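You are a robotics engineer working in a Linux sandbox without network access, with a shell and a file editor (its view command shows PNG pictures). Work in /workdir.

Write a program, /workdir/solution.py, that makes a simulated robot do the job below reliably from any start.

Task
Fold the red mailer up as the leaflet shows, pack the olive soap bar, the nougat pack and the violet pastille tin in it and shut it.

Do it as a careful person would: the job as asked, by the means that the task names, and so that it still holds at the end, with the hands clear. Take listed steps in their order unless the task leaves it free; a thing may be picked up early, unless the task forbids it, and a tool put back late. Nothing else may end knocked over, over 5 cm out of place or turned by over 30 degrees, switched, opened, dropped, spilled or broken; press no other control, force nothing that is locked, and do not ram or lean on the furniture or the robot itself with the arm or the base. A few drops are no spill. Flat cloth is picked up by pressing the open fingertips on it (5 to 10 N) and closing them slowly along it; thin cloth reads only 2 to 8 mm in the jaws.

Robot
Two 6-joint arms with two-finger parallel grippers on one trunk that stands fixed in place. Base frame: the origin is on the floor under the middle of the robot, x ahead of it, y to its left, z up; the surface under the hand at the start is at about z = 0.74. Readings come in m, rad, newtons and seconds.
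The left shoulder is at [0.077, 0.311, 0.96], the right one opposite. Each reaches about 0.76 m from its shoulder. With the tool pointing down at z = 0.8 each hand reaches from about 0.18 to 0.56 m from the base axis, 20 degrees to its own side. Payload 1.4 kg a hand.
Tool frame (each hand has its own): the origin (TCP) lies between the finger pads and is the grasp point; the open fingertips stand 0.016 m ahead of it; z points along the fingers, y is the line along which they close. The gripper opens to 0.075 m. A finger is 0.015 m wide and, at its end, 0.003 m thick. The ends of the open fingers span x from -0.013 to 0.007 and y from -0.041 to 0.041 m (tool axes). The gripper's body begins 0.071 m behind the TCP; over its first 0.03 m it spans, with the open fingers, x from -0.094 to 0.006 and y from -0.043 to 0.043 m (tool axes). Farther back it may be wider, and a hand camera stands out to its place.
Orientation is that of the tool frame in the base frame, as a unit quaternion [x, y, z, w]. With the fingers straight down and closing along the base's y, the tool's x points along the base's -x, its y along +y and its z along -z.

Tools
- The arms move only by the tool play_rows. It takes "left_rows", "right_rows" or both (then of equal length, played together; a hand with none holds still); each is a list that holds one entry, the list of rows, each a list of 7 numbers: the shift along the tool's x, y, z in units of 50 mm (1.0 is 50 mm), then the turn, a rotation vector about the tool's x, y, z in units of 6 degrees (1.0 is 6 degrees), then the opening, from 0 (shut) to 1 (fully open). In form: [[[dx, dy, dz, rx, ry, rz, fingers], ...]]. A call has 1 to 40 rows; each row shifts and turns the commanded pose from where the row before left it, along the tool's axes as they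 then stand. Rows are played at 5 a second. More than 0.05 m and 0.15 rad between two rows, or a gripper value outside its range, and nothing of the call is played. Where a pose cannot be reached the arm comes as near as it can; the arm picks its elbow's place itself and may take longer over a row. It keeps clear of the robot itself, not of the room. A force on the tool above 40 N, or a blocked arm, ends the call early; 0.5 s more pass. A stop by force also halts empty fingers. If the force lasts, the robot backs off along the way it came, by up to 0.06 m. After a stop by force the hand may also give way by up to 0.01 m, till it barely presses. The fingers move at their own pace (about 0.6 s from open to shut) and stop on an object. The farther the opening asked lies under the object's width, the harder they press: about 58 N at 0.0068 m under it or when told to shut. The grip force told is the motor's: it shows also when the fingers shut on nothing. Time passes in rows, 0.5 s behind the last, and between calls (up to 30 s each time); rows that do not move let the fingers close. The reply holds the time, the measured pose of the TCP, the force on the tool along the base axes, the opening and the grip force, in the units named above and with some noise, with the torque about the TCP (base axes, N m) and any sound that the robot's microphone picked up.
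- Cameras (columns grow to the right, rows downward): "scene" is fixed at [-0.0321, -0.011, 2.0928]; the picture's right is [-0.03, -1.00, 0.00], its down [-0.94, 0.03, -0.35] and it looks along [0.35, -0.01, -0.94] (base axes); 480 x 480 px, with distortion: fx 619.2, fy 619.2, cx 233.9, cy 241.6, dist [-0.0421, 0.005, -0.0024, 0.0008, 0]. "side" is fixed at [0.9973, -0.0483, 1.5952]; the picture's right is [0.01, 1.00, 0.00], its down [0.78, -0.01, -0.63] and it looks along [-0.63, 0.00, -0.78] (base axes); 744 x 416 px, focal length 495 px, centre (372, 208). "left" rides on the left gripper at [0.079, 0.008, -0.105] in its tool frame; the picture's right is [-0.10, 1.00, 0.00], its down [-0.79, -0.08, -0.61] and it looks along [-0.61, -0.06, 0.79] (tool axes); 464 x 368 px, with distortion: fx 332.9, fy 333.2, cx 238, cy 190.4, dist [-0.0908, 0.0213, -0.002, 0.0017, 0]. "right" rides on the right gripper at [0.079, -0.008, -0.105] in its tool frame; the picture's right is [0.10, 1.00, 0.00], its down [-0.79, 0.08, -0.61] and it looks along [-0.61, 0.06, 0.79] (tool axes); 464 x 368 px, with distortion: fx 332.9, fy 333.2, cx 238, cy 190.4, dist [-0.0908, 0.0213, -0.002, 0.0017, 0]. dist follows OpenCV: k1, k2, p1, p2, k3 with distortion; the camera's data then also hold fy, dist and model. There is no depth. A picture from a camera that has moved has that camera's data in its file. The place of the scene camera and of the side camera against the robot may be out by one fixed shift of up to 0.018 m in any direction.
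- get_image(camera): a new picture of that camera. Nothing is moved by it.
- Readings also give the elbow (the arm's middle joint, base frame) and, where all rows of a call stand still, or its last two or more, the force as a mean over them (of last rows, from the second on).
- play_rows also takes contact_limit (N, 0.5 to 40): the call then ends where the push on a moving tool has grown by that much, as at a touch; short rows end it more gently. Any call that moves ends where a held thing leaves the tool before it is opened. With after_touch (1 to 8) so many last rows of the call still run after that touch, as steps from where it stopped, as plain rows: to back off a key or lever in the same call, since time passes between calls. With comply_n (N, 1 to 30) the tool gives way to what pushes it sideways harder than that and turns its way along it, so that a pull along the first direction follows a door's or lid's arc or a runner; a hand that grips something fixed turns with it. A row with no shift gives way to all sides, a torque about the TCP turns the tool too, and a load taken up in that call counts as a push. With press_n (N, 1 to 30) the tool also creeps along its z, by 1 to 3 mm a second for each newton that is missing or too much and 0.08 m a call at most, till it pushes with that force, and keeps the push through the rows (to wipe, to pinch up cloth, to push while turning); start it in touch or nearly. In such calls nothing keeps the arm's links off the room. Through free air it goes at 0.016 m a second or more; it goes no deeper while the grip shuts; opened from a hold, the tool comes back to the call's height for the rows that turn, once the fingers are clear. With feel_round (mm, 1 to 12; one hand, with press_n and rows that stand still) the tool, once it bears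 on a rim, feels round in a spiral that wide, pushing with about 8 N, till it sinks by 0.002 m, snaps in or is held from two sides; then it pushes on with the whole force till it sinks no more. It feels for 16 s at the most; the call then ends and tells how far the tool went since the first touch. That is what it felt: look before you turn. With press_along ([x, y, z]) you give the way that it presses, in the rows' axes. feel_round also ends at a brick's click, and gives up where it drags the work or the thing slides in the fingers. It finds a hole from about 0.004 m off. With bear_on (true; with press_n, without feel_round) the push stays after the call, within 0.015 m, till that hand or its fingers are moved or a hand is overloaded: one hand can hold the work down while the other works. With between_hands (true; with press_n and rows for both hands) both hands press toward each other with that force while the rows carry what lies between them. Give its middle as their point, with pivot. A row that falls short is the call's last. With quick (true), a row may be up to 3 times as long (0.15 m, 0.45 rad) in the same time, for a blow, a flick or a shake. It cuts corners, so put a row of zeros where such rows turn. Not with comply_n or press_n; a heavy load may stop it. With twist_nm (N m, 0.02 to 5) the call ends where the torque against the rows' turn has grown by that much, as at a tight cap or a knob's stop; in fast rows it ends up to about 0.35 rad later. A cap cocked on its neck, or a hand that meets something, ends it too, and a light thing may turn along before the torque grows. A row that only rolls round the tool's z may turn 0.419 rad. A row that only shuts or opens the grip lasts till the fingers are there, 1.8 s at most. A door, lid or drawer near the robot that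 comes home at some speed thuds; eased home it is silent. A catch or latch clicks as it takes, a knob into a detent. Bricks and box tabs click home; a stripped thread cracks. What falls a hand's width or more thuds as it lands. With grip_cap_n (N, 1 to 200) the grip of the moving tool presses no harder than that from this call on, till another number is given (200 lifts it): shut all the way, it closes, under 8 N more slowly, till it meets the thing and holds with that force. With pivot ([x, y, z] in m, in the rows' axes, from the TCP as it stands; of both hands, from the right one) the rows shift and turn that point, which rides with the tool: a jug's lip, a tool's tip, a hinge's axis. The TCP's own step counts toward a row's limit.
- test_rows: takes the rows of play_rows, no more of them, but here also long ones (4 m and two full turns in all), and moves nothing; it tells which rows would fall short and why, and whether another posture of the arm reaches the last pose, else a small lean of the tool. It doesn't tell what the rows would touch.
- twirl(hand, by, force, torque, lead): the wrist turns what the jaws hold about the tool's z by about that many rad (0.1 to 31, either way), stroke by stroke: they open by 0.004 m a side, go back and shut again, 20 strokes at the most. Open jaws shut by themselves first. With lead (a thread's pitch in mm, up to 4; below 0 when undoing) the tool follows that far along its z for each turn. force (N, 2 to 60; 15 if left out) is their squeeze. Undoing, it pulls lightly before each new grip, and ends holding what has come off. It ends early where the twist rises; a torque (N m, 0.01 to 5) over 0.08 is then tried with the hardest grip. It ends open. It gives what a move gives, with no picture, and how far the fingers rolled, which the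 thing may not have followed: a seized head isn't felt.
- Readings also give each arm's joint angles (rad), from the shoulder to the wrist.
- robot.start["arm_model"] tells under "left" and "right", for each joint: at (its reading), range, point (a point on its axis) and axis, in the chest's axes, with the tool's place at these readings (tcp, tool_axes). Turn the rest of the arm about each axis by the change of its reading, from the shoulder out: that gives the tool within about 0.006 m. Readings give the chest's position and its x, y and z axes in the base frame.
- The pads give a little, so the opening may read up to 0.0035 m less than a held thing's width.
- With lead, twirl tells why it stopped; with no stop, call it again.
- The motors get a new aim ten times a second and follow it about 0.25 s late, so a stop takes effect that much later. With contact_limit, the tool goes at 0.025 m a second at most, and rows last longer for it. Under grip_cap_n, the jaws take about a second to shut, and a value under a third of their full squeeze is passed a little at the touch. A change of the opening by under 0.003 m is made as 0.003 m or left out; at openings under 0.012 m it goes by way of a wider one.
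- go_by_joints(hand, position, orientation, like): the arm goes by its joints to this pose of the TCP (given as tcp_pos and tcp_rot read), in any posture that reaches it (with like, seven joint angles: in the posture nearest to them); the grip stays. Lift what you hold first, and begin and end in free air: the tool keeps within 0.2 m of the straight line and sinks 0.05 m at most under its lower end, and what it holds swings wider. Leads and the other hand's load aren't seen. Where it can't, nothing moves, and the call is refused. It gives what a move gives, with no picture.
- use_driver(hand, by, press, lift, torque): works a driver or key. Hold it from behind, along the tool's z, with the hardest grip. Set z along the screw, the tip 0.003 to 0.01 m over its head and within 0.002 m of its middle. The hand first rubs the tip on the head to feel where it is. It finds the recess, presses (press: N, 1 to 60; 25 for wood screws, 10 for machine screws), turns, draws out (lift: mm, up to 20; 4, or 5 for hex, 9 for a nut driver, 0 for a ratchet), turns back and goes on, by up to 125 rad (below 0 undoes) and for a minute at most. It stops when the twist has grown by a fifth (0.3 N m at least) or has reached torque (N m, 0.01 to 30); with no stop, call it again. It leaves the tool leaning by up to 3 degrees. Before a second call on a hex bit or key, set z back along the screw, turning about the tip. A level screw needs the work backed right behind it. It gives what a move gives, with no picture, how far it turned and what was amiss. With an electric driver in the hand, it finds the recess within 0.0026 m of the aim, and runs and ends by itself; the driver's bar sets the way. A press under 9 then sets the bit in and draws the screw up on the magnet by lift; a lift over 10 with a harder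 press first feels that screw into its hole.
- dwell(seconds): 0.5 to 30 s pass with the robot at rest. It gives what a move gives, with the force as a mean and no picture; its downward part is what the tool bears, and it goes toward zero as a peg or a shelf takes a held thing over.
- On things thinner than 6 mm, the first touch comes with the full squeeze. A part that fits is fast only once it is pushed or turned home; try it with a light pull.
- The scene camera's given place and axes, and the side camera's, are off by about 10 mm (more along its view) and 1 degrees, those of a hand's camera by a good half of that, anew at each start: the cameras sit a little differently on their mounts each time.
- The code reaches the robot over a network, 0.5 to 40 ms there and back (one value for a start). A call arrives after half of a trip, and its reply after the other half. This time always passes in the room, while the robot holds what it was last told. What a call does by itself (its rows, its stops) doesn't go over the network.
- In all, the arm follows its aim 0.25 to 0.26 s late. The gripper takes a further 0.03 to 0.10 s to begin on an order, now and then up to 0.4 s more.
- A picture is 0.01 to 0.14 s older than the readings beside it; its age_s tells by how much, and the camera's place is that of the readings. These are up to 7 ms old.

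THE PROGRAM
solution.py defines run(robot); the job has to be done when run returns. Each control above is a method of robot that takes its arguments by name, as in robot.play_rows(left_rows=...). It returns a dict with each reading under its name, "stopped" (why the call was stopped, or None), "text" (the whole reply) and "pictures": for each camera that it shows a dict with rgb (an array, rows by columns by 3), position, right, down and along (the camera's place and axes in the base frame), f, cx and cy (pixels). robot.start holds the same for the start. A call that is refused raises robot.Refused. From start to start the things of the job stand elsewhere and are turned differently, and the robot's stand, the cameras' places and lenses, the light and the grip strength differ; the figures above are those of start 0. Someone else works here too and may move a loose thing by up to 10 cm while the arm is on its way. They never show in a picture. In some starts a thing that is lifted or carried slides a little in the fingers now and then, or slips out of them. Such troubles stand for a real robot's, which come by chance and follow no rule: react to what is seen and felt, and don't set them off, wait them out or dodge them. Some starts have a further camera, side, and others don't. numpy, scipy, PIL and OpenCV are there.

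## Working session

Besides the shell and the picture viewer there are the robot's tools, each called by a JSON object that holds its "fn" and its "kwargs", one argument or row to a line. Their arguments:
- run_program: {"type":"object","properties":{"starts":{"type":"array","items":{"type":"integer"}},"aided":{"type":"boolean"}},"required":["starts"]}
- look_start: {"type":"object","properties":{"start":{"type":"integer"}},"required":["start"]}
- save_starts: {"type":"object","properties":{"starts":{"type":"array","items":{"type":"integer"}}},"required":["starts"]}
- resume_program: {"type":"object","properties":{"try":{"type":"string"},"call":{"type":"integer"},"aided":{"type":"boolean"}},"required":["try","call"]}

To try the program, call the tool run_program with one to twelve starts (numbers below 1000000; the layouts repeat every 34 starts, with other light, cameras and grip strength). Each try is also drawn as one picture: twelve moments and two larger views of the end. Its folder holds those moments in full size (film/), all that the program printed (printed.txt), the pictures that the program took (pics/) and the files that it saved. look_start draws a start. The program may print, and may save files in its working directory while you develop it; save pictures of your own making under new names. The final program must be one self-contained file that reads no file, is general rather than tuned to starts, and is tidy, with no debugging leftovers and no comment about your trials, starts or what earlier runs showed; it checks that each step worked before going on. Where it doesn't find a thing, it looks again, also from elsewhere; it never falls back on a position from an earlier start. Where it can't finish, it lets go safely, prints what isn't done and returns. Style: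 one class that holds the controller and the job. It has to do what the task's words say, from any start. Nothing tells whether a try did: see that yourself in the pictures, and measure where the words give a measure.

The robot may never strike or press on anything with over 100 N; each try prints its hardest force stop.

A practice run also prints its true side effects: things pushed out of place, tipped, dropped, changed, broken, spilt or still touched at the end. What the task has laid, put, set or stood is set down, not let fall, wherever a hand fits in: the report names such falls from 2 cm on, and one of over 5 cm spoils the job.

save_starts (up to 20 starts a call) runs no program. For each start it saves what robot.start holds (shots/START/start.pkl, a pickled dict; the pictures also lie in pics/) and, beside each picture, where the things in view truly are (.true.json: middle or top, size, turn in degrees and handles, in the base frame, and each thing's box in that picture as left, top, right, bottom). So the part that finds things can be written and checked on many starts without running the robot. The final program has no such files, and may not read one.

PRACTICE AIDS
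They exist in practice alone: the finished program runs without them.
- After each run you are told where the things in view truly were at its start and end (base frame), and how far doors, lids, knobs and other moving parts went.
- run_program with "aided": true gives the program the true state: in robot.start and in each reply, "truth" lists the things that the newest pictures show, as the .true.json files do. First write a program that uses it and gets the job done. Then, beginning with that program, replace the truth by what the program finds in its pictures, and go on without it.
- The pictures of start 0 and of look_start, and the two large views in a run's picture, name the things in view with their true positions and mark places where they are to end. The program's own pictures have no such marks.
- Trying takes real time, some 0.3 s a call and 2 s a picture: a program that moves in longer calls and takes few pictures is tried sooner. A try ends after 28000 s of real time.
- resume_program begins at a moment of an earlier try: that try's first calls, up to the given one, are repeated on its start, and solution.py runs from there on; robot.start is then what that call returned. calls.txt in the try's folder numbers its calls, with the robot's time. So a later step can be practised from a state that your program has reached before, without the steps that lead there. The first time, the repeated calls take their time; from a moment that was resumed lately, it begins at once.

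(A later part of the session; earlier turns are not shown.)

```bash
cd /workdir && cat src/00_head.py src/10_arm.py src/15_hand.py
```

```text
"""Folds the red mailer as its leaflet shows, packs the three goods into it and shuts it.

Places on the mailer are given in its own frame: a runs from the middle of the floor toward the lid, b to the left,
z up from the table. Angles are in degrees unless they are joint angles.
"""
import collections
import contextlib
import functools
import itertools
import re

import cv2
import numpy as np
from scipy.ndimage import binary_fill_holes, distance_transform_edt, map_coordinates, median_filter, minimum_filter
from scipy.optimize import least_squares, minimize
from scipy.spatial import ConvexHull, KDTree
from scipy.spatial.transform import Rotation

TABLE = 0.74
CARD = 0.003
SIDE = {'left': 1.0, 'right': -1.0}
OTHER = {'left': 'right', 'right': 'left'}

# The arm: joint ranges (the elbow is never quite stretched), link masses (kg), the motors' stiffness (N m per rad), and
# how far each joint gives under load unseen by its motor (rad per N m).
JOINT_LOW = np.array([-2.583, -1.536, 0.55, -1.536, 0.035, -2.059])
JOINT_HIGH = np.array([3.019, 2.059, 3.054, 1.536, 3.107, 2.059])
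LINK_MASS = np.array([1.2, 1.0, 0.4, 0.8])
JOINT_STIFFNESS = np.array([55.0, 78.0, 54.0, 14.0, 11.5, 11.5])
JOINT_GIVE = np.radians([0.0, 0.06, 0.1, 0.35, 0.0, 0.0])
ON_ARM = np.insert(np.eye(5)[1:], 1, [(0, 0.6, 0.4, 0, 0), (0, 0.3, 0.7, 0, 0)], axis=0)
TOOL_DOWN = np.diag([-1.0, 1.0, -1.0])
TIP = np.array([0.001, 0.0, 0.016])
WRIST_TO_TIP = np.array([0.044, 0.0, 0.1663]) + TIP
JAW = 0.075
FREE = np.zeros(3)
UP = np.array([0.0, 0.0, 1.0])

# The goods: width and length, and their colours against the table's (log of red/green, green/blue and green).
GOODS = {
    'soap bar': (0.046, 0.07, [(-0.28, 0.14, 0.0)]),
    'nougat pack': (0.032, 0.095, [(-0.17, -0.22, 0.42), (0.12, 0.25, 0.15)]),
    'pastille tin': (0.05, 0.05, [(0.05, -0.62, -0.1), (0.1, -0.95, -0.5)]),
}
THICK = 0.017
# How each is packed: where (a, b) it comes down, how far it then slides toward the back, the heading of its length, the
# tool's pitch, the tilt that keeps the hand off the walls, and the grip (N). The tuck flap needs room along the front,
# the wings along the sides.
Packing = collections.namedtuple('Packing', 'a b slide heading pitch tilt grip')
PACKING = {
    'soap bar': Packing(0.004, 0.048, 0.003, 0, 33, 18, 10),
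    'nougat pack': Packing(0.028, -0.028, 0.004, 90, 18, 20, 6.5),
    'pastille tin': Packing(-0.018, -0.03, 0.008, 0, 22, 0, 10),
}
# How an ear or a wing is pushed round: the fingertips' a on it, then key by key its angle, their b and the tool's yaw.
TUCKS = {
    'back ear': (0.074, [(0, 0.13, 0), (33, 0.13, 0), (90, 0.127, 16), (153, 0.127, 38)]),
    'front ear': (-0.074, [(0, 0.13, 0), (33, 0.13, 0), (90, 0.127, 12), (151, 0.127, 19)]),
    'wing': (0.17, [(0, 0.117, 36), (25, 0.12, 36), (60, 0.13, 36), (156, 0.126, 38)]),
}
# The nooks in the blank's outline that a fingertip fits into: a, b (mm), the heading in which each opens, and the panel
# that has to lie flat for it.
NOOKS = [(-112, 0, 180, 'front')] + [(a, s * b, s * out, panel) for s in (1, -1) for a, b, out, panel in (
    (-61.5, 145.5, 135, 'front'), (61.5, 145.5, 45, 'floor'), (121.5, 106, 80, 'lid'), (223, 84.5, 55, 'lid'))]
# What each step asks of the place where it is done, in their order: the mailer's possible headings, how far it turns
# from there, how far left of the bare strip's middle it should be, whether the lid stands up, the hand at work, the
# poses of the hand that holds, and the hardest poses of the one at work. A pose is a, b, z (mm), yaw, pitch and roll.
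# A step on the right side is given as its mirror image on the left.
EARS = (range(-16, 17, 4), [0], 0, True, 'left', [(-54, 20, 39, 90, 25, 0), (-54, 20, 109, 90, 25, 0)],
        [(83, 170, 36, 0, 0, -62), (83, 134, 18, 0, 0, -62), (-92, 159, 34, 0, 0, -62)])
WALL = (range(-8, 25, 4), [0], 0, True, 'left', [(-54, -50, 109, 90, 40, 0), (-54, -50, 39, 90, 40, 0)],
        [(8, 235, 2, 18, -12, -12), (107, 162, 153, -10, 0, -62), (-22, 209, 80, 0, 33, -51), (0, 79, 28, 0, 33, 14)])
WING = (range(-12, 21, 4), [0], 0, True, 'left', [(-54, -50, 109, 90, 40, 0), (-54, -50, 39, 90, 40, 0)],
        [(70, 145, 135, 36, 0, -62), (26, 50, 122, 36, 0, -62), (-30, 160, 160, 36, 0, -62)])
STATIONS = {
    'blank': (range(-78, -53, 4), [-8, 8], 0.06, False, 'left', [(139, -26, 73, 90, 22, 40), (97, 0, 3, 90, 22, 40)],
              [(-135, 30, 2, 72, -12, -12), (-109, 15, 44, 72, -12, -12), (-72, 23, 6, 71, -8, -16),
               (-88, 22, 58, 91, 37, -41), (96, 19, 164, 90, 38, -30)]),
    'overbend': (range(-115, -94, 5), [0, 15, 30, 45], 0.06, False, 'left', [],
                 [(-22, 30, 22, 90, 38, 57), (-54, 30, 39, 90, 38, 0)]),
    'back': (range(-40, -14, 5), [-45, -30, -15, 0, 15], 0.03, False, 'right',
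             [(0, 196, 83, 0, 15, 0), (0, 196, 3, 0, 15, 0)],
             [(181, -160, 89, 10, 0, 62), (187, -85, 80, 10, 0, 62), (-14, -40, 45, 10, 0, 35)]),
    'left ears': EARS, 'right ears': EARS, 'right wall': WALL, 'left wall': WALL,
    'packing': (range(-12, 13, 4), [0], 0, True, 'left', [(32, -23, 20, 90, 18, -20), (11, -23, 108, 90, 18, -20)],
                [(0, 51, 25, 0, 33, 18), (0, 35, 108, 0, 33, 18), (-19, -30, 100, 0, 22, 0)]),
    'left wing': WING, 'right wing': WING,
    'lid': (range(-8, 17, 4), [0], 0.06, False, 'left', [],
            [(54, 56, 238, -90, 36, 0), (78, 25, 240, -90, 36, -8), (42, 15, 172, -90, 36, 78),
             (-10, 15, 161, -90, 36, 73)]),
}


def turn(axis, degrees):
    """Rotation matrix about an axis, given as 'x', 'y', 'z' or a unit vector."""
    axis = np.eye(3)['xyz'.index(axis)] if isinstance(axis, str) else np.asarray(axis, float)
    return cv2.Rodrigues(axis * np.radians(degrees))[0]


def about(axis, angles):
    """Rotation matrices about axis 0, 1 or 2, one for each of the angles (rad)."""
    i, j = (axis + 1) % 3, (axis + 2) % 3
    matrices = np.zeros((*np.shape(angles), 3, 3))
    matrices[..., axis, axis] = 1
    matrices[..., i, i] = matrices[..., j, j] = np.cos(angles)
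    matrices[..., j, i] = np.sin(angles)
    matrices[..., i, j] = -matrices[..., j, i]
    return matrices


def spin(vector):
    """Rotation matrix of a rotation vector."""
    return cv2.Rodrigues(np.asarray(vector, float))[0]


def spin_of(matrix):
    """Rotation vector of a rotation matrix."""
    return Rotation.from_matrix(matrix).as_rotvec()


def wrap(degrees, period=360.0):
    return (degrees + period / 2) % period - period / 2


def cutting_pattern():
    """Each panel's parent, the way (a, b) it points from its crease, the crease's place and its outline, in metres."""
    def whole(half):
        return half + [(a, -b) for a, b in reversed(half) if b]

    notch = [(-106.6, 0), (-108.3, 6), (-112.6, 9.6), (-117.2, 10.5)]
    panels = {
        'floor': (None, (-1, 0), -54, whole([(-54, 93.3), (54, 93.3)])),
        'front': ('floor', (-1, 0), 54, whole(notch + [(-117.2, 90), (-54, 90)])),
        'back': ('floor', (1, 0), 54, whole([(54, 90), (117, 90)])),
        'lid': ('back', (1, 0), 117, whole([(117, 82), (221.6, 82)])),
        'flap': ('lid', (1, 0), 221.6,
                 whole([(221.6, 77.7), (259, 77.7), (270, 74.2), (277.3, 65.6), (279.5, 56.4)])),
    }
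    ear = [(56.8, 90), (56.8, 136), (61, 140.1), (99.3, 140.1), (113.6, 114.8), (115.2, 90)]
    halves = {
        'front ear': ('front', 90, [(-a, b) for a, b in ear]),
        'back ear': ('back', 90, ear),
        'outer': ('floor', 93.3, [(-55.8, 93.3), (-55.8, 157.5), (55.8, 157.5), (55.8, 93.3)]),
        'top': ('{} outer', 156.3, [(-51.8, 156.3), (-51.6, 163), (51.6, 163), (51.8, 156.3)]),
        'inner': ('{} top', 163, [(-51.6, 163), (-48.5, 223.8), (48.5, 223.8), (51.6, 163)]),
        'wing': ('lid', 82, [(118.3, 82), (119.7, 90), (124.8, 101), (134, 113.2), (148, 125.8), (164.2, 136.3),
                             (197, 136.3), (216, 82)]),
    }
    for (side, sign), (name, (parent, crease, outline)) in itertools.product(SIDE.items(), halves.items()):
        panels[f'{side} {name}'] = (parent.format(side), (0, sign), crease, [(a, sign * b) for a, b in outline])
    return {name: (parent, np.array([*way, 0.0]), crease / 1000, np.array([(a, b, 0.0) for a, b in outline]) / 1000)
            for name, (parent, way, crease, outline) in panels.items()}


PANELS = cutting_pattern()
# One of the goods in the jaws: the hand, its pose when it took hold, and the outline of the underside in tool axes.
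Load = collections.namedtuple('Load', 'name hand tip axes underside')
# A step of the job: what it is, how it is done, the creases that it may bend, and the stations that it needs clear.
Step = collections.namedtuple('Step', 'what action creases stations', defaults=((), ()))


class Hindered(Exception):
    """One attempt at a step went wrong."""


class MailerJob:
    def __init__(self, robot):
        self.robot = robot
        self.reading = robot.start
        self.offset = {hand: np.zeros(6) for hand in SIDE}
        self.base = {hand: (np.zeros(3), np.eye(3)) for hand in SIDE}
        self.sent = {hand: self.read_pose(hand) for hand in SIDE}
        self.trim = dict.fromkeys(SIDE, np.zeros(6))
        self.goal = {hand: (*self.pose(hand), self.width(hand) / JAW, FREE) for hand in SIDE}
        self.stations = {}
        self.seating = None
        self.load = None
        self.latched = dict.fromkeys(SIDE, False)
        self.wings_in, self.shut = set(), False
        self.mount = {}
        for name, picture in robot.start['pictures'].items():
            place, axes = self.stated_pose(picture)
            tip, tool = self.read_pose(name) if name in SIDE else (np.zeros(3), np.eye(3))
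            self.mount[name] = (tool.T @ (place - tip), tool.T @ axes)
        self.fixed = [name for name in self.mount if name not in SIDE]
        self.box = np.zeros(3)
        self.fold = dict.fromkeys(PANELS, 0.0)
        self.rim = self.rim_points()
        self.wood = dict.fromkeys(self.mount, np.array([0.26, 0.41, 4.87]))
        self.near, self.left, self.right, self.far = 0.0, 0.7, -0.7, np.array([(-1.0, 1.2), (1.0, 1.2)])
        self.goods, self.packed, self.carried, self.decoys = {}, {}, set(), collections.defaultdict(list)
        self.chance = np.random.default_rng(0)

    # ------------------------------------------------------------------ the arms' geometry

    @staticmethod
    def forward(hand, joints):
        """Fingertip, tool axes and the places of shoulder, elbow, both wrist joints and the motor that juts out."""
        s, joints = SIDE[hand], np.moveaxis(joints, -1, 0)
        axes = about(2, -s * joints[0])
        shoulder = np.array([0.06, 0.3 * s, 0.96]) + axes @ [0.02, 0, 0]
        axes = axes @ about(1, joints[1])
        elbow = shoulder + axes @ [0, 0, 0.264]
        axes = axes @ about(1, joints[2] - np.pi / 2)
        knuckle = elbow + axes @ [0.245, 0, 0.06]
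        axes = axes @ about(1, joints[3] - np.pi / 2)
        wrist, motor = knuckle + axes @ [0, 0, -0.074], knuckle + axes @ [0.085, 0, -0.074]
        axes = axes @ about(0, s * (joints[4] - np.pi / 2)) @ about(2, s * joints[5]) @ TOOL_DOWN
        return wrist + axes @ WRIST_TO_TIP, axes, np.stack([shoulder, elbow, knuckle, wrist, motor], axis=-2)

    @staticmethod
    def inverse(hand, tip, axes):
        """Joint angles for a pose, or for the nearest that the arm stretches to, and how far (rad) it falls short."""
        s, crook = SIDE[hand], np.arctan2(0.06, 0.245)
        x, y, z = np.moveaxis(tip - axes @ WRIST_TO_TIP - [0.06, 0.3 * s, 0.96], -1, 0)
        swing = np.arctan2(y, x)
        rest = about(2, -swing) @ axes @ TOOL_DOWN
        pitch = np.arctan2(rest[..., 0, 2], rest[..., 2, 2])
        lean = -np.arcsin(np.clip(rest[..., 1, 2], -1, 1))
        roll = np.arctan2(rest[..., 1, 0], rest[..., 1, 1])
        out, up = np.hypot(x, y) - 0.02 + 0.074 * np.sin(pitch), z + 0.074 * np.cos(pitch)
        upper, lower = 0.264, np.hypot(0.245, 0.06)
        cosine = (out ** 2 + up ** 2 - upper ** 2 - lower ** 2) / (2 * upper * lower)
        bend = np.arccos(np.clip(cosine, -1, np.cos(JOINT_LOW[2] - crook)))
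        lift = np.arctan2(out, up) - np.arctan2(lower * np.sin(bend), upper + lower * np.cos(bend))
        joints = [-s * swing, lift, bend + crook, pitch + np.pi - lift - bend - crook, np.pi / 2 + s * lean, s * roll]
        return np.stack(joints, axis=-1), 3 * np.abs(cosine - np.cos(bend))

    def sag(self, hand, joints):
        """How far the links hang beyond their motors under their own weight."""
        _, axes, chain = self.forward(hand, joints)
        chain[..., 4, :] = chain[..., 3, :] + axes @ [0.02, 0, 0.12]
        out = (chain * about(2, -SIDE[hand] * joints[..., 0])[..., None, :, 0]).sum(axis=-1)
        centres, torque = (out[..., :-1] + out[..., 1:]) / 2, np.zeros(joints.shape)
        for i in range(3):
            torque[..., i + 1] = 9.81 * (centres[..., i:] - out[..., i, None]) @ LINK_MASS[i:]
        return JOINT_GIVE * torque

    def read_joints(self, hand):
        return np.delete(self.reading[f'{hand}_joint angles'], 2)

    def read_pose(self, hand):
        """The fingertip's pose as the motors tell it."""
        return self.forward(hand, self.read_joints(hand))[:2]

    def true_pose(self, hand, joints):
        """The fingertip's true pose at these angles of the motors."""
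        tip, axes, _ = self.forward(hand, joints + self.offset[hand] + self.sag(hand, joints))
        shift, tilt = self.base[hand]
        return shift + tilt @ tip, tilt @ axes

    def pose(self, hand):
        return self.true_pose(hand, self.read_joints(hand))

    def motor_joints(self, hand, tip, axes):
        """The motors' angles that bring the fingertip truly to a pose, and the least room (rad) to any limit."""
        shift, tilt = self.base[hand]
        joints, short = self.inverse(hand, (tip - shift) @ tilt, tilt.T @ axes)
        joints = joints - self.offset[hand] - self.sag(hand, joints)
        return joints, np.minimum(joints - JOINT_LOW, JOINT_HIGH - joints).min(axis=-1) - short

    # ------------------------------------------------------------------ moving

    def take(self, reply):
        if 'left_tcp_pos' in reply:
            self.reading = reply
        if self.seating and 'click' in str(reply.get('heard')):
            self.latched[self.seating] = True
        return reply

    def force(self, hand):
        return np.array(self.reading[f'{hand}_ft_force'])

    def width(self, hand):
        return self.reading[f'{hand}_grip_width']

    def wait(self, seconds):
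        if self.take(self.robot.dwell(seconds=seconds))['stopped']:
            self.sent = {hand: self.read_pose(hand) for hand in SIDE}

    def take_up_slack(self, hand):
        """Where a hand is idle but off the pose that it was last asked for, the robot has given that pose up."""
        (tip, axes), (asked_tip, asked_axes) = self.read_pose(hand), self.sent[hand]
        off = max(np.linalg.norm(tip - asked_tip) / 0.007, np.linalg.norm(spin_of(axes.T @ asked_axes)) / 0.03)
        if off > 1 and np.linalg.norm(self.force(hand)) < 4.5:
            self.sent[hand] = tip, axes

    def command(self, hand, tip, axes, force):
        """The pose to ask of the soft motors so that the fingertip truly comes to this one and pushes with a force."""
        joints = self.motor_joints(hand, tip, axes)[0] + self.trim[hand]
        tips = self.forward(hand, joints + 1e-5 * np.eye(7, 6, -1))[0]
        joints = joints + (tips[1:] - tips[0]) @ force / 1e-5 * (1 / JOINT_STIFFNESS + JOINT_GIVE)
        return self.forward(hand, np.clip(joints, JOINT_LOW + 0.005, JOINT_HIGH - 0.005))[:2]

    def rows(self, paths):
        """For paths of equal length: each hand's rows, the pose that each row asks for, and the pose that it serves."""
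        rows, asked, served = {hand: [] for hand in paths}, {hand: [self.sent[hand]] for hand in paths}, []
        for index, poses in enumerate(zip(*paths.values())):
            steps = []
            for hand, (tip, axes, opening, force) in zip(paths, poses):
                (was_tip, was_axes), (tip, axes) = asked[hand][-1], self.command(hand, tip, axes, force)
                centre = was_tip - was_axes @ TIP
                steps.append((hand, was_axes, centre, was_axes.T @ (tip - axes @ TIP - centre),
                              spin_of(was_axes.T @ axes), float(np.clip(opening, 0, 1))))
            parts = 1 + int(max(max(np.linalg.norm(shift) / 0.048, np.linalg.norm(rotation) / 0.145)
                                for *_, shift, rotation, _ in steps))
            served += [index] * parts
            for (hand, axes, centre, shift, rotation, opening), part in itertools.product(steps, range(parts)):
                rows[hand].append([*(spin(-rotation * part / parts) @ shift / parts / 0.05).tolist(),
                                   *(np.degrees(rotation) / parts / 6).tolist(), opening])
                turned = axes @ spin(rotation * (part + 1) / parts)
                asked[hand].append((centre + axes @ shift * (part + 1) / parts + turned @ TIP, turned))
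        return rows, asked, served

    def play(self, paths, lives=4, **options):
        """Plays a list of poses (tip, axes, opening, force) for each hand, one a row.

        It goes on after a row that falls short, and where only card has slid from the jaws."""
        length = max(map(len, paths.values()))
        paths = {hand: [(*pose, FREE)[:4] for pose in path + path[-1:] * (length - len(path))]
                 for hand, path in paths.items()}
        rows, asked, served = self.rows(paths)
        for first in range(0, len(served), 40):
            reply = self.take(self.robot.play_rows(**{f'{hand}_rows': [rows[hand][first:first + 40]] for hand in rows},
                                                   **options))
            early = reply['stopped'] or ''.join(re.findall(r'out of reach.*', reply['text']))
            row = re.search(r'row (\d+)', early)
            done = min(first + (int(row[1]) if row else 40), len(served))
            for hand in paths:
                self.sent[hand], self.goal[hand] = asked[hand][done], paths[hand][served[done - 1]]
            if not early:
                continue
            rest = {hand: path[served[done - 1] + 1:] for hand, path in paths.items()}
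            if reply['stopped']:
                self.sent = {hand: self.read_pose(hand) for hand in SIDE}
                rest = {hand: [self.goal[hand], *rest.get(hand, [])] for hand in SIDE}
            for hand in paths:
                self.take_up_slack(hand)
            if not lives or reply['stopped'] and (self.load or 'left the tool' not in early):
                raise Hindered(early)
            if all(rest.values()):
                self.play(rest, lives - 1, **options)
            return

    def line(self, hand, way, step=0.02, swing=6.0):
        """Poses along straight lines through the way's poses; None, or a part left out, keeps what was."""
        tip, axes, opening, force = self.goal[hand]
        path = []
        for pose in way:
            to_tip, to_axes, to_opening, to_force = (
                old if new is None else new for old, new in itertools.zip_longest((tip, axes, opening, force), pose))
            rotation = spin_of(axes.T @ to_axes)
            count = int(np.ceil(max(np.linalg.norm(to_tip - tip) / step, np.linalg.norm(to_force - force) / 4,
                                    np.degrees(np.linalg.norm(rotation)) / swing, 1) - 1e-6))
            path += [(tip + (to_tip - tip) * t, axes @ spin(rotation * t), opening + (to_opening - opening) * t,
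                      force + (to_force - force) * t) for t in np.arange(1, count + 1) / count]
            tip, axes, opening, force = np.array(to_tip, float), to_axes, to_opening, np.array(to_force, float)
        return path

    def move(self, hand, *way, step=0.02, **options):
        self.play({hand: self.line(hand, way, step)}, **options)

    def shift(self, hand, by, step=0.02):
        """Eases off any force and moves the hand straight."""
        self.move(hand, (None, None, None, FREE), (self.goal[hand][0] + by,), step=step)

    def grip(self, hand, opening, **options):
        tip, axes, _, force = self.goal[hand]
        self.play({hand: [(tip, axes, opening, force)] * 2}, **options)

    def settle(self, hand, within=0.0012):
        """In free air: trims the command, joint by joint, till the hand has truly come to its goal."""
        tip, axes = self.goal[hand][:2]
        wanted, before = self.motor_joints(hand, tip, axes)[0], np.inf
        for _ in range(5):
            miss, joints = np.linalg.norm(tip - self.pose(hand)[0]), self.read_joints(hand)
            if miss < within or np.linalg.norm(self.force(hand)) > (4 if miss > 0.025 else 12):
                break
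            if miss > 0.025:
                self.sent[hand], self.trim[hand] = self.read_pose(hand), np.zeros(6)
            else:
                stuck = np.abs(joints - before) < 0.0015
                step = wanted - joints + stuck * np.clip(wanted - joints, -0.006, 0.006)
                self.trim[hand] = (self.trim[hand] + step) / max(np.abs(self.trim[hand] + step).max() / 0.05, 1)
            before = joints
            self.play({hand: [self.goal[hand]]})
        if np.linalg.norm(tip - self.pose(hand)[0]) > within + 0.007:
            raise Hindered(f'the {hand} hand does not get to its place')

    def lag(self, hand):
        """The way from where a hand is to where it should be."""
        return self.goal[hand][0] - self.pose(hand)[0]

    def catch_up(self, hand, way, most=8.0):
        """Under load: pushes harder along a way till the hand is at its goal."""
        for _ in range(3):
            lag, force = self.lag(hand) @ way, self.goal[hand][3]
            if abs(lag) < 0.003 or (force @ way) * np.sign(lag) >= most:
                break
            self.move(hand, (None, None, None, force + way * np.clip(180 * lag, -3, 3)))

    def follow(self, hand, path, most):
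        """Under load: takes a path a few rows at a time, and pushes harder, up to most, the more the hand trails."""
        for first in range(0, len(path), 3):
            push = self.goal[hand][3] + 130 * self.lag(hand)
            push /= max(np.linalg.norm(push) / most, 1)
            self.play({hand: [(*pose[:3], push) for pose in path[first:first + 3]]})

    def aim(self, yaw=0.0, pitch=0.0, roll=0.0):
        """Tool axes as lean gives them, in the mailer's frame."""
        return self.lean(yaw + self.box[2], pitch, roll)

    # ------------------------------------------------------------------ the hand's shape

    @staticmethod
    def finger_points(opening):
        """Points on both fingers, in tool axes from between the tips."""
        back = np.arange(0, 0.0661, 0.003)
        wide = np.interp(back, [0, 0.03, 0.048, 0.06, 0.066], [0.015, 0.036, 0.055, 0.075, 0.098])
        thick = np.interp(back, [0, 0.025, 0.05, 0.066], [0.0025, 0.007, 0.014, 0.021])
        return np.array([(0.005 - w * i, side * (opening * JAW / 2 + t * j + 1e-6), -s)
                         for s, w, t in zip(back, wide, thick) for i in np.linspace(0, 1, 5) for j in (0, 1)
                         for side in (-1, 1)])

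    @staticmethod
    @functools.cache
    def body_points():
        """Points on the gripper's body, the wrist and the camera's arm, in tool axes from between the tips."""
        block = itertools.product(np.linspace(-0.095, 0.005, 7), np.linspace(-0.043, 0.043, 6), (-0.075, -0.1, -0.117))
        ring = [(np.cos(t), np.sin(t)) for t in np.arange(8) * np.pi / 4]
        wrist = [(-0.045 + 0.033 * c, 0.033 * s, -z) for c, s in ring for z in (0.135, 0.16, 0.185, 0.21)]
        arm = [(x, 0.02 * c, -0.135 + 0.02 * s) for c, s in ring for x in (0.0, 0.025, 0.05, 0.075, 0.1)]
        return np.array([*block, *wrist, *arm])
```

{"fn": "run_program", "kwargs": {
  "starts": [6814,6833,6813,6811,6812,6801,3403,3409,3432,6816,6819,6805],
  "aided": true
}}

```text
start 6814: the program ran to its end; ended at 236 s after 172 calls; force stops 0; side effects: none; picture: runs/088_start6814/film.png
truly, at the start (base frame, m): red mailer middle [0.531, -0.176, 0.741], turned 76.0 degrees; olive soap bar middle [0.439, 0.082, 0.748], turned 155.0 degrees; red mailer inside top [0.527, -0.175, 0.743], turned 76.0 degrees; nougat pack middle [0.414, -0.389, 0.748], turned 52.0 degrees; violet pastille tin middle [0.537, 0.171, 0.748], turned 47.0 degrees; red mailer left lid wing middle [0.341, -0.238, 0.741], turned to 0.0 degrees (shut 90.0, open 0.0); red mailer left back ear middle [0.423, -0.267, 0.741], turned to 0.0 degrees (shut 90.0, open 0.0); red mailer lid middle [0.366, -0.136, 0.741], turned to -0.0 degrees (shut 90.0, open 0.0); red mailer tuck flap middle [0.288, -0.117, 0.741], turned to -0.0 degrees (shut 90.0, open 0.0); red mailer back wall middle [0.448, -0.156, 0.741], turned to -0.0 degrees (shut 90.0, open 0.0); small tower leg middle [0.349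, -0.464, 0.766], turned -90.0 degrees; red mailer left outer wall middle [0.502, -0.298, 0.741], turned to -0.0 degrees (shut 90.0, open 0.0); red mailer left wall top middle [0.493, -0.331, 0.741], turned to 0.0 degrees (shut 90.0, open 0.0); red mailer left inner wall middle [0.485, -0.365, 0.741], turned to 0.0 degrees (shut 90.0, open 0.0); red mailer right lid wing middle [0.391, -0.034, 0.741], turned to 0.0 degrees (shut 90.0, open 0.0); tower arch middle [0.418, -0.485, 0.762], turned -90.0 degrees
truly, at the end (base frame, m): red mailer middle [0.409, -0.038, 0.742], turned -153.0 degrees; olive soap bar middle [0.668, -0.378, 0.748], turned 90.0 degrees; red mailer inside top [0.411, -0.041, 0.743], turned -153.0 degrees; nougat pack middle [0.35, -0.387, 0.748], turned 70.0 degrees; violet pastille tin middle [0.571, 0.2, 0.749], turned 42.0 degrees; small tower leg middle [0.349, -0.464, 0.766], turned -90.0 degrees; small tower leg middle [0.355, -0.533, 0.766], turned 90.0 degrees; tower arch middle [0.418, -0.485, 0.762], turned -90.0 degrees; small tower leg middle [0.349, -0.596, 0.766], turned 0.0 degrees; tower arch middle [0.418, -0.57, 0.762], turned -90.0 degrees; tower arch middle [0.47, -0.485, 0.762], turned -90.0 degrees; small tower leg middle [0.349, -0.653, 0.766], turned -90.0 degrees; tower arch middle [0.47, -0.57, 0.762], turned -90.0 degrees; red mailer right lid wing middle [0.392, -0.236, 0.742], turned to 0.0 degrees (shut 90.0, open 0.0); large tower leg middle [0.547, -0.481, 0.773], turned 180.0 degrees; red mailer right back ear middle [0.346, -0.164, 0.742], turned to 0.0 degrees (shut 90.0, open 0.0)
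truly, parts that move: red mailer left lid wing turns from 90 (shut) to 0 (open) degrees: 0 at the start, -0.1 to 2 on the way, -0 at the end; red mailer left back ear turns from 90 (shut) to 0 (open) degrees: 0 at the start, 0 to 0.6 on the way, 0 at the end; red mailer lid turns from 90 (shut) to 0 (open) degrees: -0 at the start, -0 to 0.1 on the way, 0 at the end; red mailer tuck flap turns from 90 (shut) to 0 (open) degrees: -0 at the start, -0 to -0 on the way, 0 at the end; red mailer back wall turns from 90 (shut) to 0 (open) degrees: -0 at the start, -0 to -0 on the way, -0 at the end; red mailer left outer wall turns from 90 (shut) to 0 (open) degrees: -0 at the start, -0 to -0 on the way, 0 at the end; red mailer left wall top turns from 90 (shut) to 0 (open) degrees: 0 at the start, 0 to 0 on the way, 0 at the end; red mailer left inner wall turns from 90 (shut) to 0 (open) degrees: 0 at the start, 0 to 0 on the way, 0 at the end

start 6833: the program ran to its end; ended at 282 s after 198 calls; force stops 0; side effects: none; picture: runs/088_start6833/film.png
truly, at the start (base frame, m): red mailer middle [0.492, -0.077, 0.741], turned 10.0 degrees; olive soap bar middle [0.309, 0.22, 0.748], turned 145.0 degrees; red mailer inside top [0.491, -0.073, 0.743], turned 10.0 degrees; nougat pack middle [0.442, -0.261, 0.748], turned 69.0 degrees; violet pastille tin middle [0.457, 0.266, 0.748], turned -7.0 degrees; red mailer left lid wing middle [0.359, 0.072, 0.741], turned to 0.0 degrees (shut 90.0, open 0.0); red mailer left inner wall middle [0.301, -0.111, 0.741], turned to 0.0 degrees (shut 90.0, open 0.0); red mailer left wall top middle [0.335, -0.105, 0.741], turned to 0.0 degrees (shut 90.0, open 0.0); red mailer left outer wall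 middle [0.369, -0.099, 0.741], turned to -0.0 degrees (shut 90.0, open 0.0); red mailer left front ear middle [0.395, -0.179, 0.741], turned to -0.0 degrees (shut 90.0, open 0.0); red mailer tuck flap middle [0.449, 0.169, 0.741], turned to -0.0 degrees (shut 90.0, open 0.0); red mailer left back ear middle [0.365, -0.014, 0.741], turned to 0.0 degrees (shut 90.0, open 0.0); red mailer lid middle [0.463, 0.09, 0.741], turned to -0.0 degrees (shut 90.0, open 0.0); red mailer back wall middle [0.477, 0.008, 0.741], turned to -0.0 degrees (shut 90.0, open 0.0); red mailer front wall middle [0.507, -0.161, 0.741], turned to 0.0 degrees (shut 90.0, open 0.0); small tower leg middle [0.299, -0.364, 0.766], turned -90.0 degrees
truly, at the end (base frame, m): red mailer middle [0.428, -0.205, 0.758], turned -103.0 degrees; olive soap bar middle [0.319, 0.269, 0.748], turned 130.0 degrees; red mailer inside top [0.432, -0.206, 0.76], turned -103.0 degrees; nougat pack middle [0.346, -0.289, 0.748], turned 81.0 degrees; violet pastille tin middle [0.467, 0.299, 0.749], turned -12.0 degrees; red mailer left outer wall middle [0.455, -0.084, 0.745], turned to 3.1 degrees (shut 90.0, open 0.0); red mailer left front ear middle [0.37, -0.077, 0.745], turned to 0.9 degrees (shut 90.0, open 0.0); red mailer left wall top middle [0.462, -0.05, 0.743], turned to 1.5 degrees (shut 90.0, open 0.0); red mailer front wall middle [0.345, -0.187, 0.758], turned to -0.0 degrees (shut 90.0, open 0.0); red mailer left back ear middle [0.534, -0.113, 0.745], turned to 0.8 degrees (shut 90.0, open 0.0); red mailer left inner wall middle [0.47, -0.017, 0.742], turned to 1.5 degrees (shut 90.0, open 0.0); red mailer back wall middle [0.511, -0.224, 0.758], turned to -0.3 degrees (shut 90.0, open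 0.0); red mailer left lid wing middle [0.616, -0.141, 0.745], turned to 1.4 degrees (shut 90.0, open 0.0); red mailer right outer wall middle [0.401, -0.326, 0.775], turned to 3.1 degrees (shut 90.0, open 0.0); red mailer lid middle [0.593, -0.242, 0.757], turned to -0.7 degrees (shut 90.0, open 0.0); red mailer right front ear middle [0.321, -0.297, 0.772], turned to 0.0 degrees (shut 90.0, open 0.0)
truly, parts that move: red mailer left lid wing turns from 90 (shut) to 0 (open) degrees: 0 at the start, 0 to 1.4 on the way, 1.4 at the end; red mailer left inner wall turns from 90 (shut) to 0 (open) degrees: 0 at the start, 0 to 1.5 on the way, 1.5 at the end; red mailer left wall top turns from 90 (shut) to 0 (open) degrees: 0 at the start, 0 to 1.5 on the way, 1.5 at the end; red mailer left outer wall turns from 90 (shut) to 0 (open) degrees: -0 at the start, -0 to 3.1 on the way, 3.1 at the end; red mailer left front ear turns from 90 (shut) to 0 (open) degrees: -0 at the start, -0 to 0.9 on the way, 0.9 at the end; red mailer tuck flap turns from 90 (shut) to 0 (open) degrees: -0 at the start, -0 to 0.3 on the way, 0.3 at the end; red mailer left back ear turns from 90 (shut) to 0 (open) degrees: 0 at the start, 0 to 0.8 on the way, 0.8 at the end; red mailer lid turns from 90 (shut) to 0 (open) degrees: -0 at the start, -3.5 to -0 on the way, -0.7 at the end
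While moving the nougat pack aside: the nougat pack is no longer where it was
While moving the nougat pack aside: the nougat pack is nowhere to be seen
While finding the nougat pack: the nougat pack is nowhere to be seen
While finding the nougat pack: the nougat pack is nowhere to be seen

start 6813: the program ran to its end; ended at 305 s after 230 calls; force stops 2, the hardest at 40 N; side effects: none; picture: runs/088_start6813/film.png
truly, at the start (base frame, m): red mailer middle [0.485, 0.033, 0.741], turned 65.0 degrees; olive soap bar middle [0.378, 0.28, 0.748], turned 36.0 degrees; red mailer inside top [0.481, 0.034, 0.743], turned 65.0 degrees; nougat pack middle [0.473, -0.257, 0.748], turned 125.0 degrees; violet pastille tin middle [0.275, 0.278, 0.748], turned -39.0 degrees; red mailer tuck flap middle [0.258, 0.137, 0.741], turned to -0.0 degrees (shut 90.0, open 0.0); red mailer lid middle [0.331, 0.103, 0.741], turned to -0.0 degrees (shut 90.0, open 0.0); red mailer right lid wing middle [0.375, 0.199, 0.741], turned to 0.0 degrees (shut 90.0, open 0.0); red mailer left lid wing middle [0.287, 0.008, 0.741], turned to 0.0 degrees (shut 90.0, open 0.0); red mailer left back ear middle [0.361, -0.036, 0.741], turned to 0.0 degrees (shut 90.0, open 0.0); red mailer back wall middle [0.407, 0.068, 0.741], turned to -0.0 degrees (shut 90.0, open 0.0); red mailer right back ear middle [0.456, 0.171, 0.741], turned to 0.0 degrees (shut 90.0, open 0.0); red mailer left inner wall middle [0.404, -0.144, 0.741], turned to 0.0 degrees (shut 90.0, open 0.0); red mailer left wall top middle [0.419, -0.113, 0.741], turned to 0.0 degrees (shut 90.0, open 0.0); red mailer left outer wall middle [0.433, -0.081, 0.741], turned to -0.0 degrees (shut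 90.0, open 0.0); red mailer right outer wall middle [0.537, 0.146, 0.741], turned to -0.0 degrees (shut 90.0, open 0.0)
truly, at the end (base frame, m): red mailer middle [0.406, 0.059, 0.742], turned -151.0 degrees; olive soap bar middle [0.572, 0.298, 0.748], turned 71.0 degrees; red mailer inside top [0.408, 0.055, 0.743], turned -151.0 degrees; nougat pack middle [0.459, -0.28, 0.748], turned 90.0 degrees; violet pastille tin middle [0.275, 0.278, 0.748], turned -39.0 degrees; small tower leg middle [0.299, -0.553, 0.766], turned -90.0 degrees; red mailer front wall middle [0.364, 0.133, 0.742], turned to -0.0 degrees (shut 90.0, open 0.0); red mailer left front ear middle [0.464, 0.188, 0.742], turned to 1.0 degrees (shut 90.0, open 0.0); small tower leg middle [0.305, -0.433, 0.766], turned 90.0 degrees; small tower leg middle [0.299, -0.364, 0.766], turned -90.0 degrees; red mailer right front ear middle [0.266, 0.077, 0.742], turned to 0.8 degrees (shut 90.0, open 0.0); narrow tower shaft middle [0.34, -0.61, 0.761], turned -90.0 degrees
truly, parts that move: red mailer tuck flap turns from 90 (shut) to 0 (open) degrees: -0 at the start, -0 to 1.3 on the way, 0 at the end; red mailer lid turns from 90 (shut) to 0 (open) degrees: -0 at the start, -9 to -0 on the way, 0 at the end; red mailer right lid wing turns from 90 (shut) to 0 (open) degrees: 0 at the start, -3 to 10.3 on the way, 0 at the end; red mailer left lid wing turns from 90 (shut) to 0 (open) degrees: 0 at the start, -0.4 to 4.9 on the way, 0.2 at the end; red mailer left back ear turns from 90 (shut) to 0 (open) degrees: 0 at the start, -0.2 to 1.7 on the way, 0.1 at the end; red mailer back wall turns from 90 (shut) to 0 (open) degrees: -0 at the start, -0 to 5.9 on the way, -0 at the end; red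 mailer right back ear turns from 90 (shut) to 0 (open) degrees: 0 at the start, 0 to 34.7 on the way, 13.7 at the end; red mailer left inner wall turns from 90 (shut) to 0 (open) degrees: 0 at the start, 0 to 0.1 on the way, 0 at the end
While moving the soap bar aside: stopped in row 5 (left hand): the held thing left the tool; the commanded pose is now the measured one
While turning the blank: stopped in row 6 (right hand): the force on the tool passed its limit at 40 N (the readings are from after the stop); the commanded pose is now the measured one
While turning the blank: stopped in row 6 (right hand): the force on the tool passed its limit at 40 N (the readings are from after the stop); the commanded pose is now the measured one

start 6811: the program ran to its end; ended at 226 s after 147 calls; force stops 0; side effects: none; picture: runs/088_start6811/film.png
truly, at the start (base frame, m): red mailer middle [0.531, -0.088, 0.741], turned 73.0 degrees; olive soap bar middle [0.451, 0.244, 0.748], turned -168.0 degrees; red mailer inside top [0.527, -0.087, 0.743], turned 73.0 degrees; nougat pack middle [0.359, -0.323, 0.748], turned -116.0 degrees; violet pastille tin middle [0.354, 0.169, 0.748], turned 8.0 degrees; red mailer left lid wing middle [0.338, -0.139, 0.741], turned to 0.0 degrees (shut 90.0, open 0.0); red mailer lid middle [0.368, -0.038, 0.741], turned to -0.0 degrees (shut 90.0, open 0.0); red mailer tuck flap middle [0.292, -0.015, 0.741], turned to -0.0 degrees (shut 90.0, open 0.0); red mailer left back ear middle [0.417, -0.172, 0.741], turned to 0.0 degrees (shut 90.0, open 0.0); red mailer right lid wing middle [0.399, 0.062, 0.741], turned to 0.0 degrees (shut 90.0, open 0.0); red mailer back wall middle [0.449, -0.063, 0.741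], turned to -0.0 degrees (shut 90.0, open 0.0); red mailer left outer wall middle [0.494, -0.207, 0.741], turned to -0.0 degrees (shut 90.0, open 0.0); red mailer left wall top middle [0.484, -0.241, 0.741], turned to 0.0 degrees (shut 90.0, open 0.0); red mailer left inner wall middle [0.474, -0.273, 0.741], turned to 0.0 degrees (shut 90.0, open 0.0); red mailer right back ear middle [0.483, 0.046, 0.741], turned to 0.0 degrees (shut 90.0, open 0.0); small tower leg middle [0.349, -0.414, 0.766], turned -90.0 degrees
truly, at the end (base frame, m): red mailer middle [0.412, 0.023, 0.742], turned -156.0 degrees; olive soap bar middle [0.601, 0.232, 0.748], turned -130.0 degrees; red mailer inside top [0.413, 0.02, 0.743], turned -156.0 degrees; nougat pack middle [0.359, -0.323, 0.748], turned -116.0 degrees; violet pastille tin middle [0.666, 0.164, 0.749], turned 47.0 degrees; red mailer front wall middle [0.377, 0.101, 0.742], turned to -0.0 degrees (shut 90.0, open 0.0); red mailer left front ear middle [0.481, 0.147, 0.742], turned to 0.0 degrees (shut 90.0, open 0.0); small tower leg middle [0.349, -0.546, 0.766], turned 0.0 degrees
truly, parts that move: red mailer left lid wing turns from 90 (shut) to 0 (open) degrees: 0 at the start, 0 to 0.3 on the way, -0 at the end; red mailer lid turns from 90 (shut) to 0 (open) degrees: -0 at the start, -0 to -0 on the way, 0 at the end; red mailer tuck flap turns from 90 (shut) to 0 (open) degrees: -0 at the start, -0 to -0 on the way, 0 at the end; red mailer left back ear turns from 90 (shut) to 0 (open) degrees: 0 at the start, 0 to 0.2 on the way, 0 at the end; red mailer right lid wing turns from 90 (shut) to 0 (open) degrees: 0 at the start, 0 to 0 on the way, 0 at the end; red mailer back wall turns from 90 (shut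) to 0 (open) degrees: -0 at the start, -0 to -0 on the way, -0 at the end; red mailer left outer wall turns from 90 (shut) to 0 (open) degrees: -0 at the start, -0 to -0 on the way, 0 at the end; red mailer left wall top turns from 90 (shut) to 0 (open) degrees: 0 at the start, 0 to 0 on the way, 0 at the end

start 6812: the program ran to its end; ended at 202 s after 137 calls; force stops 0; side effects: none; picture: runs/088_start6812/film.png
truly, at the start (base frame, m): red mailer middle [0.463, -0.247, 0.741], turned -2.0 degrees; olive soap bar middle [0.412, 0.178, 0.748], turned -151.0 degrees; red mailer inside top [0.463, -0.243, 0.743], turned -2.0 degrees; nougat pack middle [0.359, -0.417, 0.748], turned 88.0 degrees; violet pastille tin middle [0.331, 0.04, 0.748], turned 84.0 degrees; red mailer left inner wall middle [0.269, -0.241, 0.741], turned to 0.0 degrees (shut 90.0, open 0.0); red mailer left lid wing middle [0.362, -0.074, 0.741], turned to 0.0 degrees (shut 90.0, open 0.0); red mailer left wall top middle [0.303, -0.242, 0.741], turned to 0.0 degrees (shut 90.0, open 0.0); red mailer left front ear middle [0.347, -0.327, 0.741], turned to -0.0 degrees (shut 90.0, open 0.0); red mailer left outer wall middle [0.338, -0.243, 0.741], turned to -0.0 degrees (shut 90.0, open 0.0); small tower leg middle [0.299, -0.464, 0.766], turned -90.0 degrees; red mailer tuck flap middle [0.47, 0.003, 0.741], turned to -0.0 degrees (shut 90.0, open 0.0); red mailer left back ear middle [0.351, -0.159, 0.741], turned to 0.0 degrees (shut 90.0, open 0.0); red mailer lid middle [0.467, -0.077, 0.741], turned to -0.0 degrees (shut 90.0, open 0.0); tower arch middle [0.368, -0.485, 0.762], turned -90.0 degrees; red mailer front wall middle [0.46, -0.332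, 0.741], turned to 0.0 degrees (shut 90.0, open 0.0)
truly, at the end (base frame, m): red mailer middle [0.4, -0.041, 0.742], turned -153.0 degrees; olive soap bar middle [0.412, 0.178, 0.748], turned -151.0 degrees; red mailer inside top [0.402, -0.044, 0.743], turned -153.0 degrees; nougat pack middle [0.359, -0.417, 0.748], turned 88.0 degrees; violet pastille tin middle [0.318, 0.154, 0.749], turned 59.0 degrees; small tower leg middle [0.299, -0.464, 0.766], turned -90.0 degrees; small tower leg middle [0.305, -0.533, 0.766], turned 90.0 degrees; small tower leg middle [0.299, -0.596, 0.766], turned 0.0 degrees; small tower leg middle [0.299, -0.653, 0.766], turned -90.0 degrees
truly, parts that move: red mailer left inner wall turns from 90 (shut) to 0 (open) degrees: 0 at the start, 0 to 0 on the way, 0 at the end; red mailer left lid wing turns from 90 (shut) to 0 (open) degrees: 0 at the start, 0 to 0 on the way, 0 at the end; red mailer left wall top turns from 90 (shut) to 0 (open) degrees: 0 at the start, 0 to 0.1 on the way, 0.1 at the end; red mailer left front ear turns from 90 (shut) to 0 (open) degrees: -0 at the start, -0 to -0 on the way, -0 at the end; red mailer left outer wall turns from 90 (shut) to 0 (open) degrees: -0 at the start, -0 to -0 on the way, 0 at the end; red mailer tuck flap turns from 90 (shut) to 0 (open) degrees: -0 at the start, -0 to -0 on the way, 0 at the end; red mailer left back ear turns from 90 (shut) to 0 (open) degrees: 0 at the start, -0.1 to 0.5 on the way, 0 at the end; red mailer lid turns from 90 (shut) to 0 (open) degrees: -0 at the start, -0 to -0 on the way, 0 at the end

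start 6801: the program ran to its end; ended at 184 s after 116 calls; force stops 0; side effects: none; picture: runs/088_start6801/film.png
truly, at the start (base frame, m): red mailer middle [0.401, 0.063, 0.741], turned -62.0 degrees; olive soap bar middle [0.581, 0.275, 0.748], turned -79.0 degrees; red mailer inside top [0.405, 0.065, 0.743], turned -62.0 degrees; nougat pack middle [0.292, -0.176, 0.748], turned 31.0 degrees; violet pastille tin middle [0.424, 0.339, 0.748], turned -101.0 degrees; red mailer front wall middle [0.326, 0.024, 0.741], turned to 0.0 degrees (shut 90.0, open 0.0); red mailer right front ear middle [0.379, -0.076, 0.741], turned to -0.0 degrees (shut 90.0, open 0.0); red mailer left inner wall middle [0.311, 0.235, 0.741], turned to 0.0 degrees (shut 90.0, open 0.0); red mailer left wall top middle [0.327, 0.205, 0.741], turned to 0.0 degrees (shut 90.0, open 0.0); red mailer left front ear middle [0.274, 0.125, 0.741], turned to -0.0 degrees (shut 90.0, open 0.0); red mailer left outer wall middle [0.343, 0.174, 0.741], turned to -0.0 degrees (shut 90.0, open 0.0); red mailer left back ear middle [0.423, 0.203, 0.741], turned to 0.0 degrees (shut 90.0, open 0.0); red mailer right outer wall middle [0.459, -0.048, 0.741], turned to -0.0 degrees (shut 90.0, open 0.0); red mailer right wall top middle [0.475, -0.078, 0.741], turned to 0.0 degrees (shut 90.0, open 0.0); red mailer right inner wall middle [0.491, -0.109, 0.741], turned to 0.0 degrees (shut 90.0, open 0.0); red mailer left lid wing middle [0.503, 0.235, 0.741], turned to 0.0 degrees (shut 90.0, open 0.0)
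truly, at the end (base frame, m): red mailer middle [0.432, 0.109, 0.742], turned -156.0 degrees; olive soap bar middle [0.605, 0.331, 0.748], turned -109.0 degrees; red mailer inside top [0.433, 0.105, 0.743], turned -156.0 degrees; nougat pack middle [0.292, -0.176, 0.748], turned 31.0 degrees; violet pastille tin middle [0.443, 0.361, 0.749], turned -106.0 degrees; small tower leg middle [0.299, -0.446, 0.766], turned 0.0 degrees; small tower leg middle [0.305, -0.383, 0.766], turned 90.0 degrees; small tower leg middle [0.299, -0.503, 0.766], turned -90.0 degrees; tower arch middle [0.368, -0.42, 0.762], turned -90.0 degrees; small tower leg middle [0.299, -0.314, 0.766], turned -90.0 degrees; narrow tower shaft middle [0.34, -0.56, 0.761], turned -90.0 degrees; tower arch middle [0.368, -0.335, 0.762], turned -90.0 degrees; tower arch middle [0.42, -0.42, 0.762], turned -90.0 degrees; tower arch middle [0.42, -0.335, 0.762], turned -90.0 degrees; large tower leg middle [0.487, -0.417, 0.773], turned -90.0 degrees; large tower leg middle [0.497, -0.331, 0.773], turned 180.0 degrees
truly, parts that move: red mailer front wall turns from 90 (shut) to 0 (open) degrees: 0 at the start, 0 to 0 on the way, 0 at the end; red mailer right front ear turns from 90 (shut) to 0 (open) degrees: -0 at the start, -0 to -0 on the way, 0 at the end; red mailer left inner wall turns from 90 (shut) to 0 (open) degrees: 0 at the start, 0 to 0 on the way, 0 at the end; red mailer left wall top turns from 90 (shut) to 0 (open) degrees: 0 at the start, 0 to 0.2 on the way, 0.2 at the end; red mailer left front ear turns from 90 (shut) to 0 (open) degrees: -0 at the start, -0 to 0.7 on the way, 0.2 at the end; red mailer left outer wall turns from 90 (shut) to 0 (open) degrees: -0 at the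 start, -0.1 to -0 on the way, -0 at the end; red mailer left back ear turns from 90 (shut) to 0 (open) degrees: 0 at the start, 0 to 0 on the way, 0 at the end; red mailer right outer wall turns from 90 (shut) to 0 (open) degrees: -0 at the start, -0 to 0.1 on the way, -0 at the end

start 3403: the program ran to its end; ended at 328 s after 247 calls; force stops 0; side effects: tw leg0 tipped; tw leg1 tipped; tw leg2 tipped; tw arch0 tipped; tw arch2 tipped; tw leg0 was pushed out of place; picture: runs/088_start3403/film.png
truly, at the start (base frame, m): red mailer middle [0.46, -0.189, 0.741], turned 24.0 degrees; olive soap bar middle [0.378, 0.127, 0.748], turned 115.0 degrees; red mailer inside top [0.458, -0.185, 0.743], turned 24.0 degrees; nougat pack middle [0.558, -0.375, 0.748], turned -121.0 degrees; violet pastille tin middle [0.677, 0.062, 0.748], turned -92.0 degrees; red mailer left outer wall middle [0.346, -0.24, 0.741], turned to -0.0 degrees (shut 90.0, open 0.0); red mailer left wall top middle [0.314, -0.255, 0.741], turned to -0.0 degrees (shut 90.0, open 0.0); red mailer left back ear middle [0.321, -0.159, 0.741], turned to 0.0 degrees (shut 90.0, open 0.0); red mailer left inner wall middle [0.283, -0.269, 0.741], turned to -0.0 degrees (shut 90.0, open 0.0); red mailer tuck flap middle [0.357, 0.039, 0.741], turned to -0.0 degrees (shut 90.0, open 0.0); red mailer left lid wing middle [0.294, -0.078, 0.741], turned to 0.0 degrees (shut 90.0, open 0.0); red mailer left front ear middle [0.391, -0.312, 0.741], turned to -0.0 degrees (shut 90.0, open 0.0); red mailer lid middle [0.39, -0.035, 0.741], turned to -0.0 degrees (shut 90.0, open 0.0); red mailer back wall middle [0.424, -0.111, 0.741], turned to -0.0 degrees (shut 90.0, open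 0.0); red mailer front wall middle [0.495, -0.267, 0.741], turned to 0.0 degrees (shut 90.0, open 0.0); red mailer right lid wing middle [0.486, 0.009, 0.741], turned to 0.0 degrees (shut 90.0, open 0.0)
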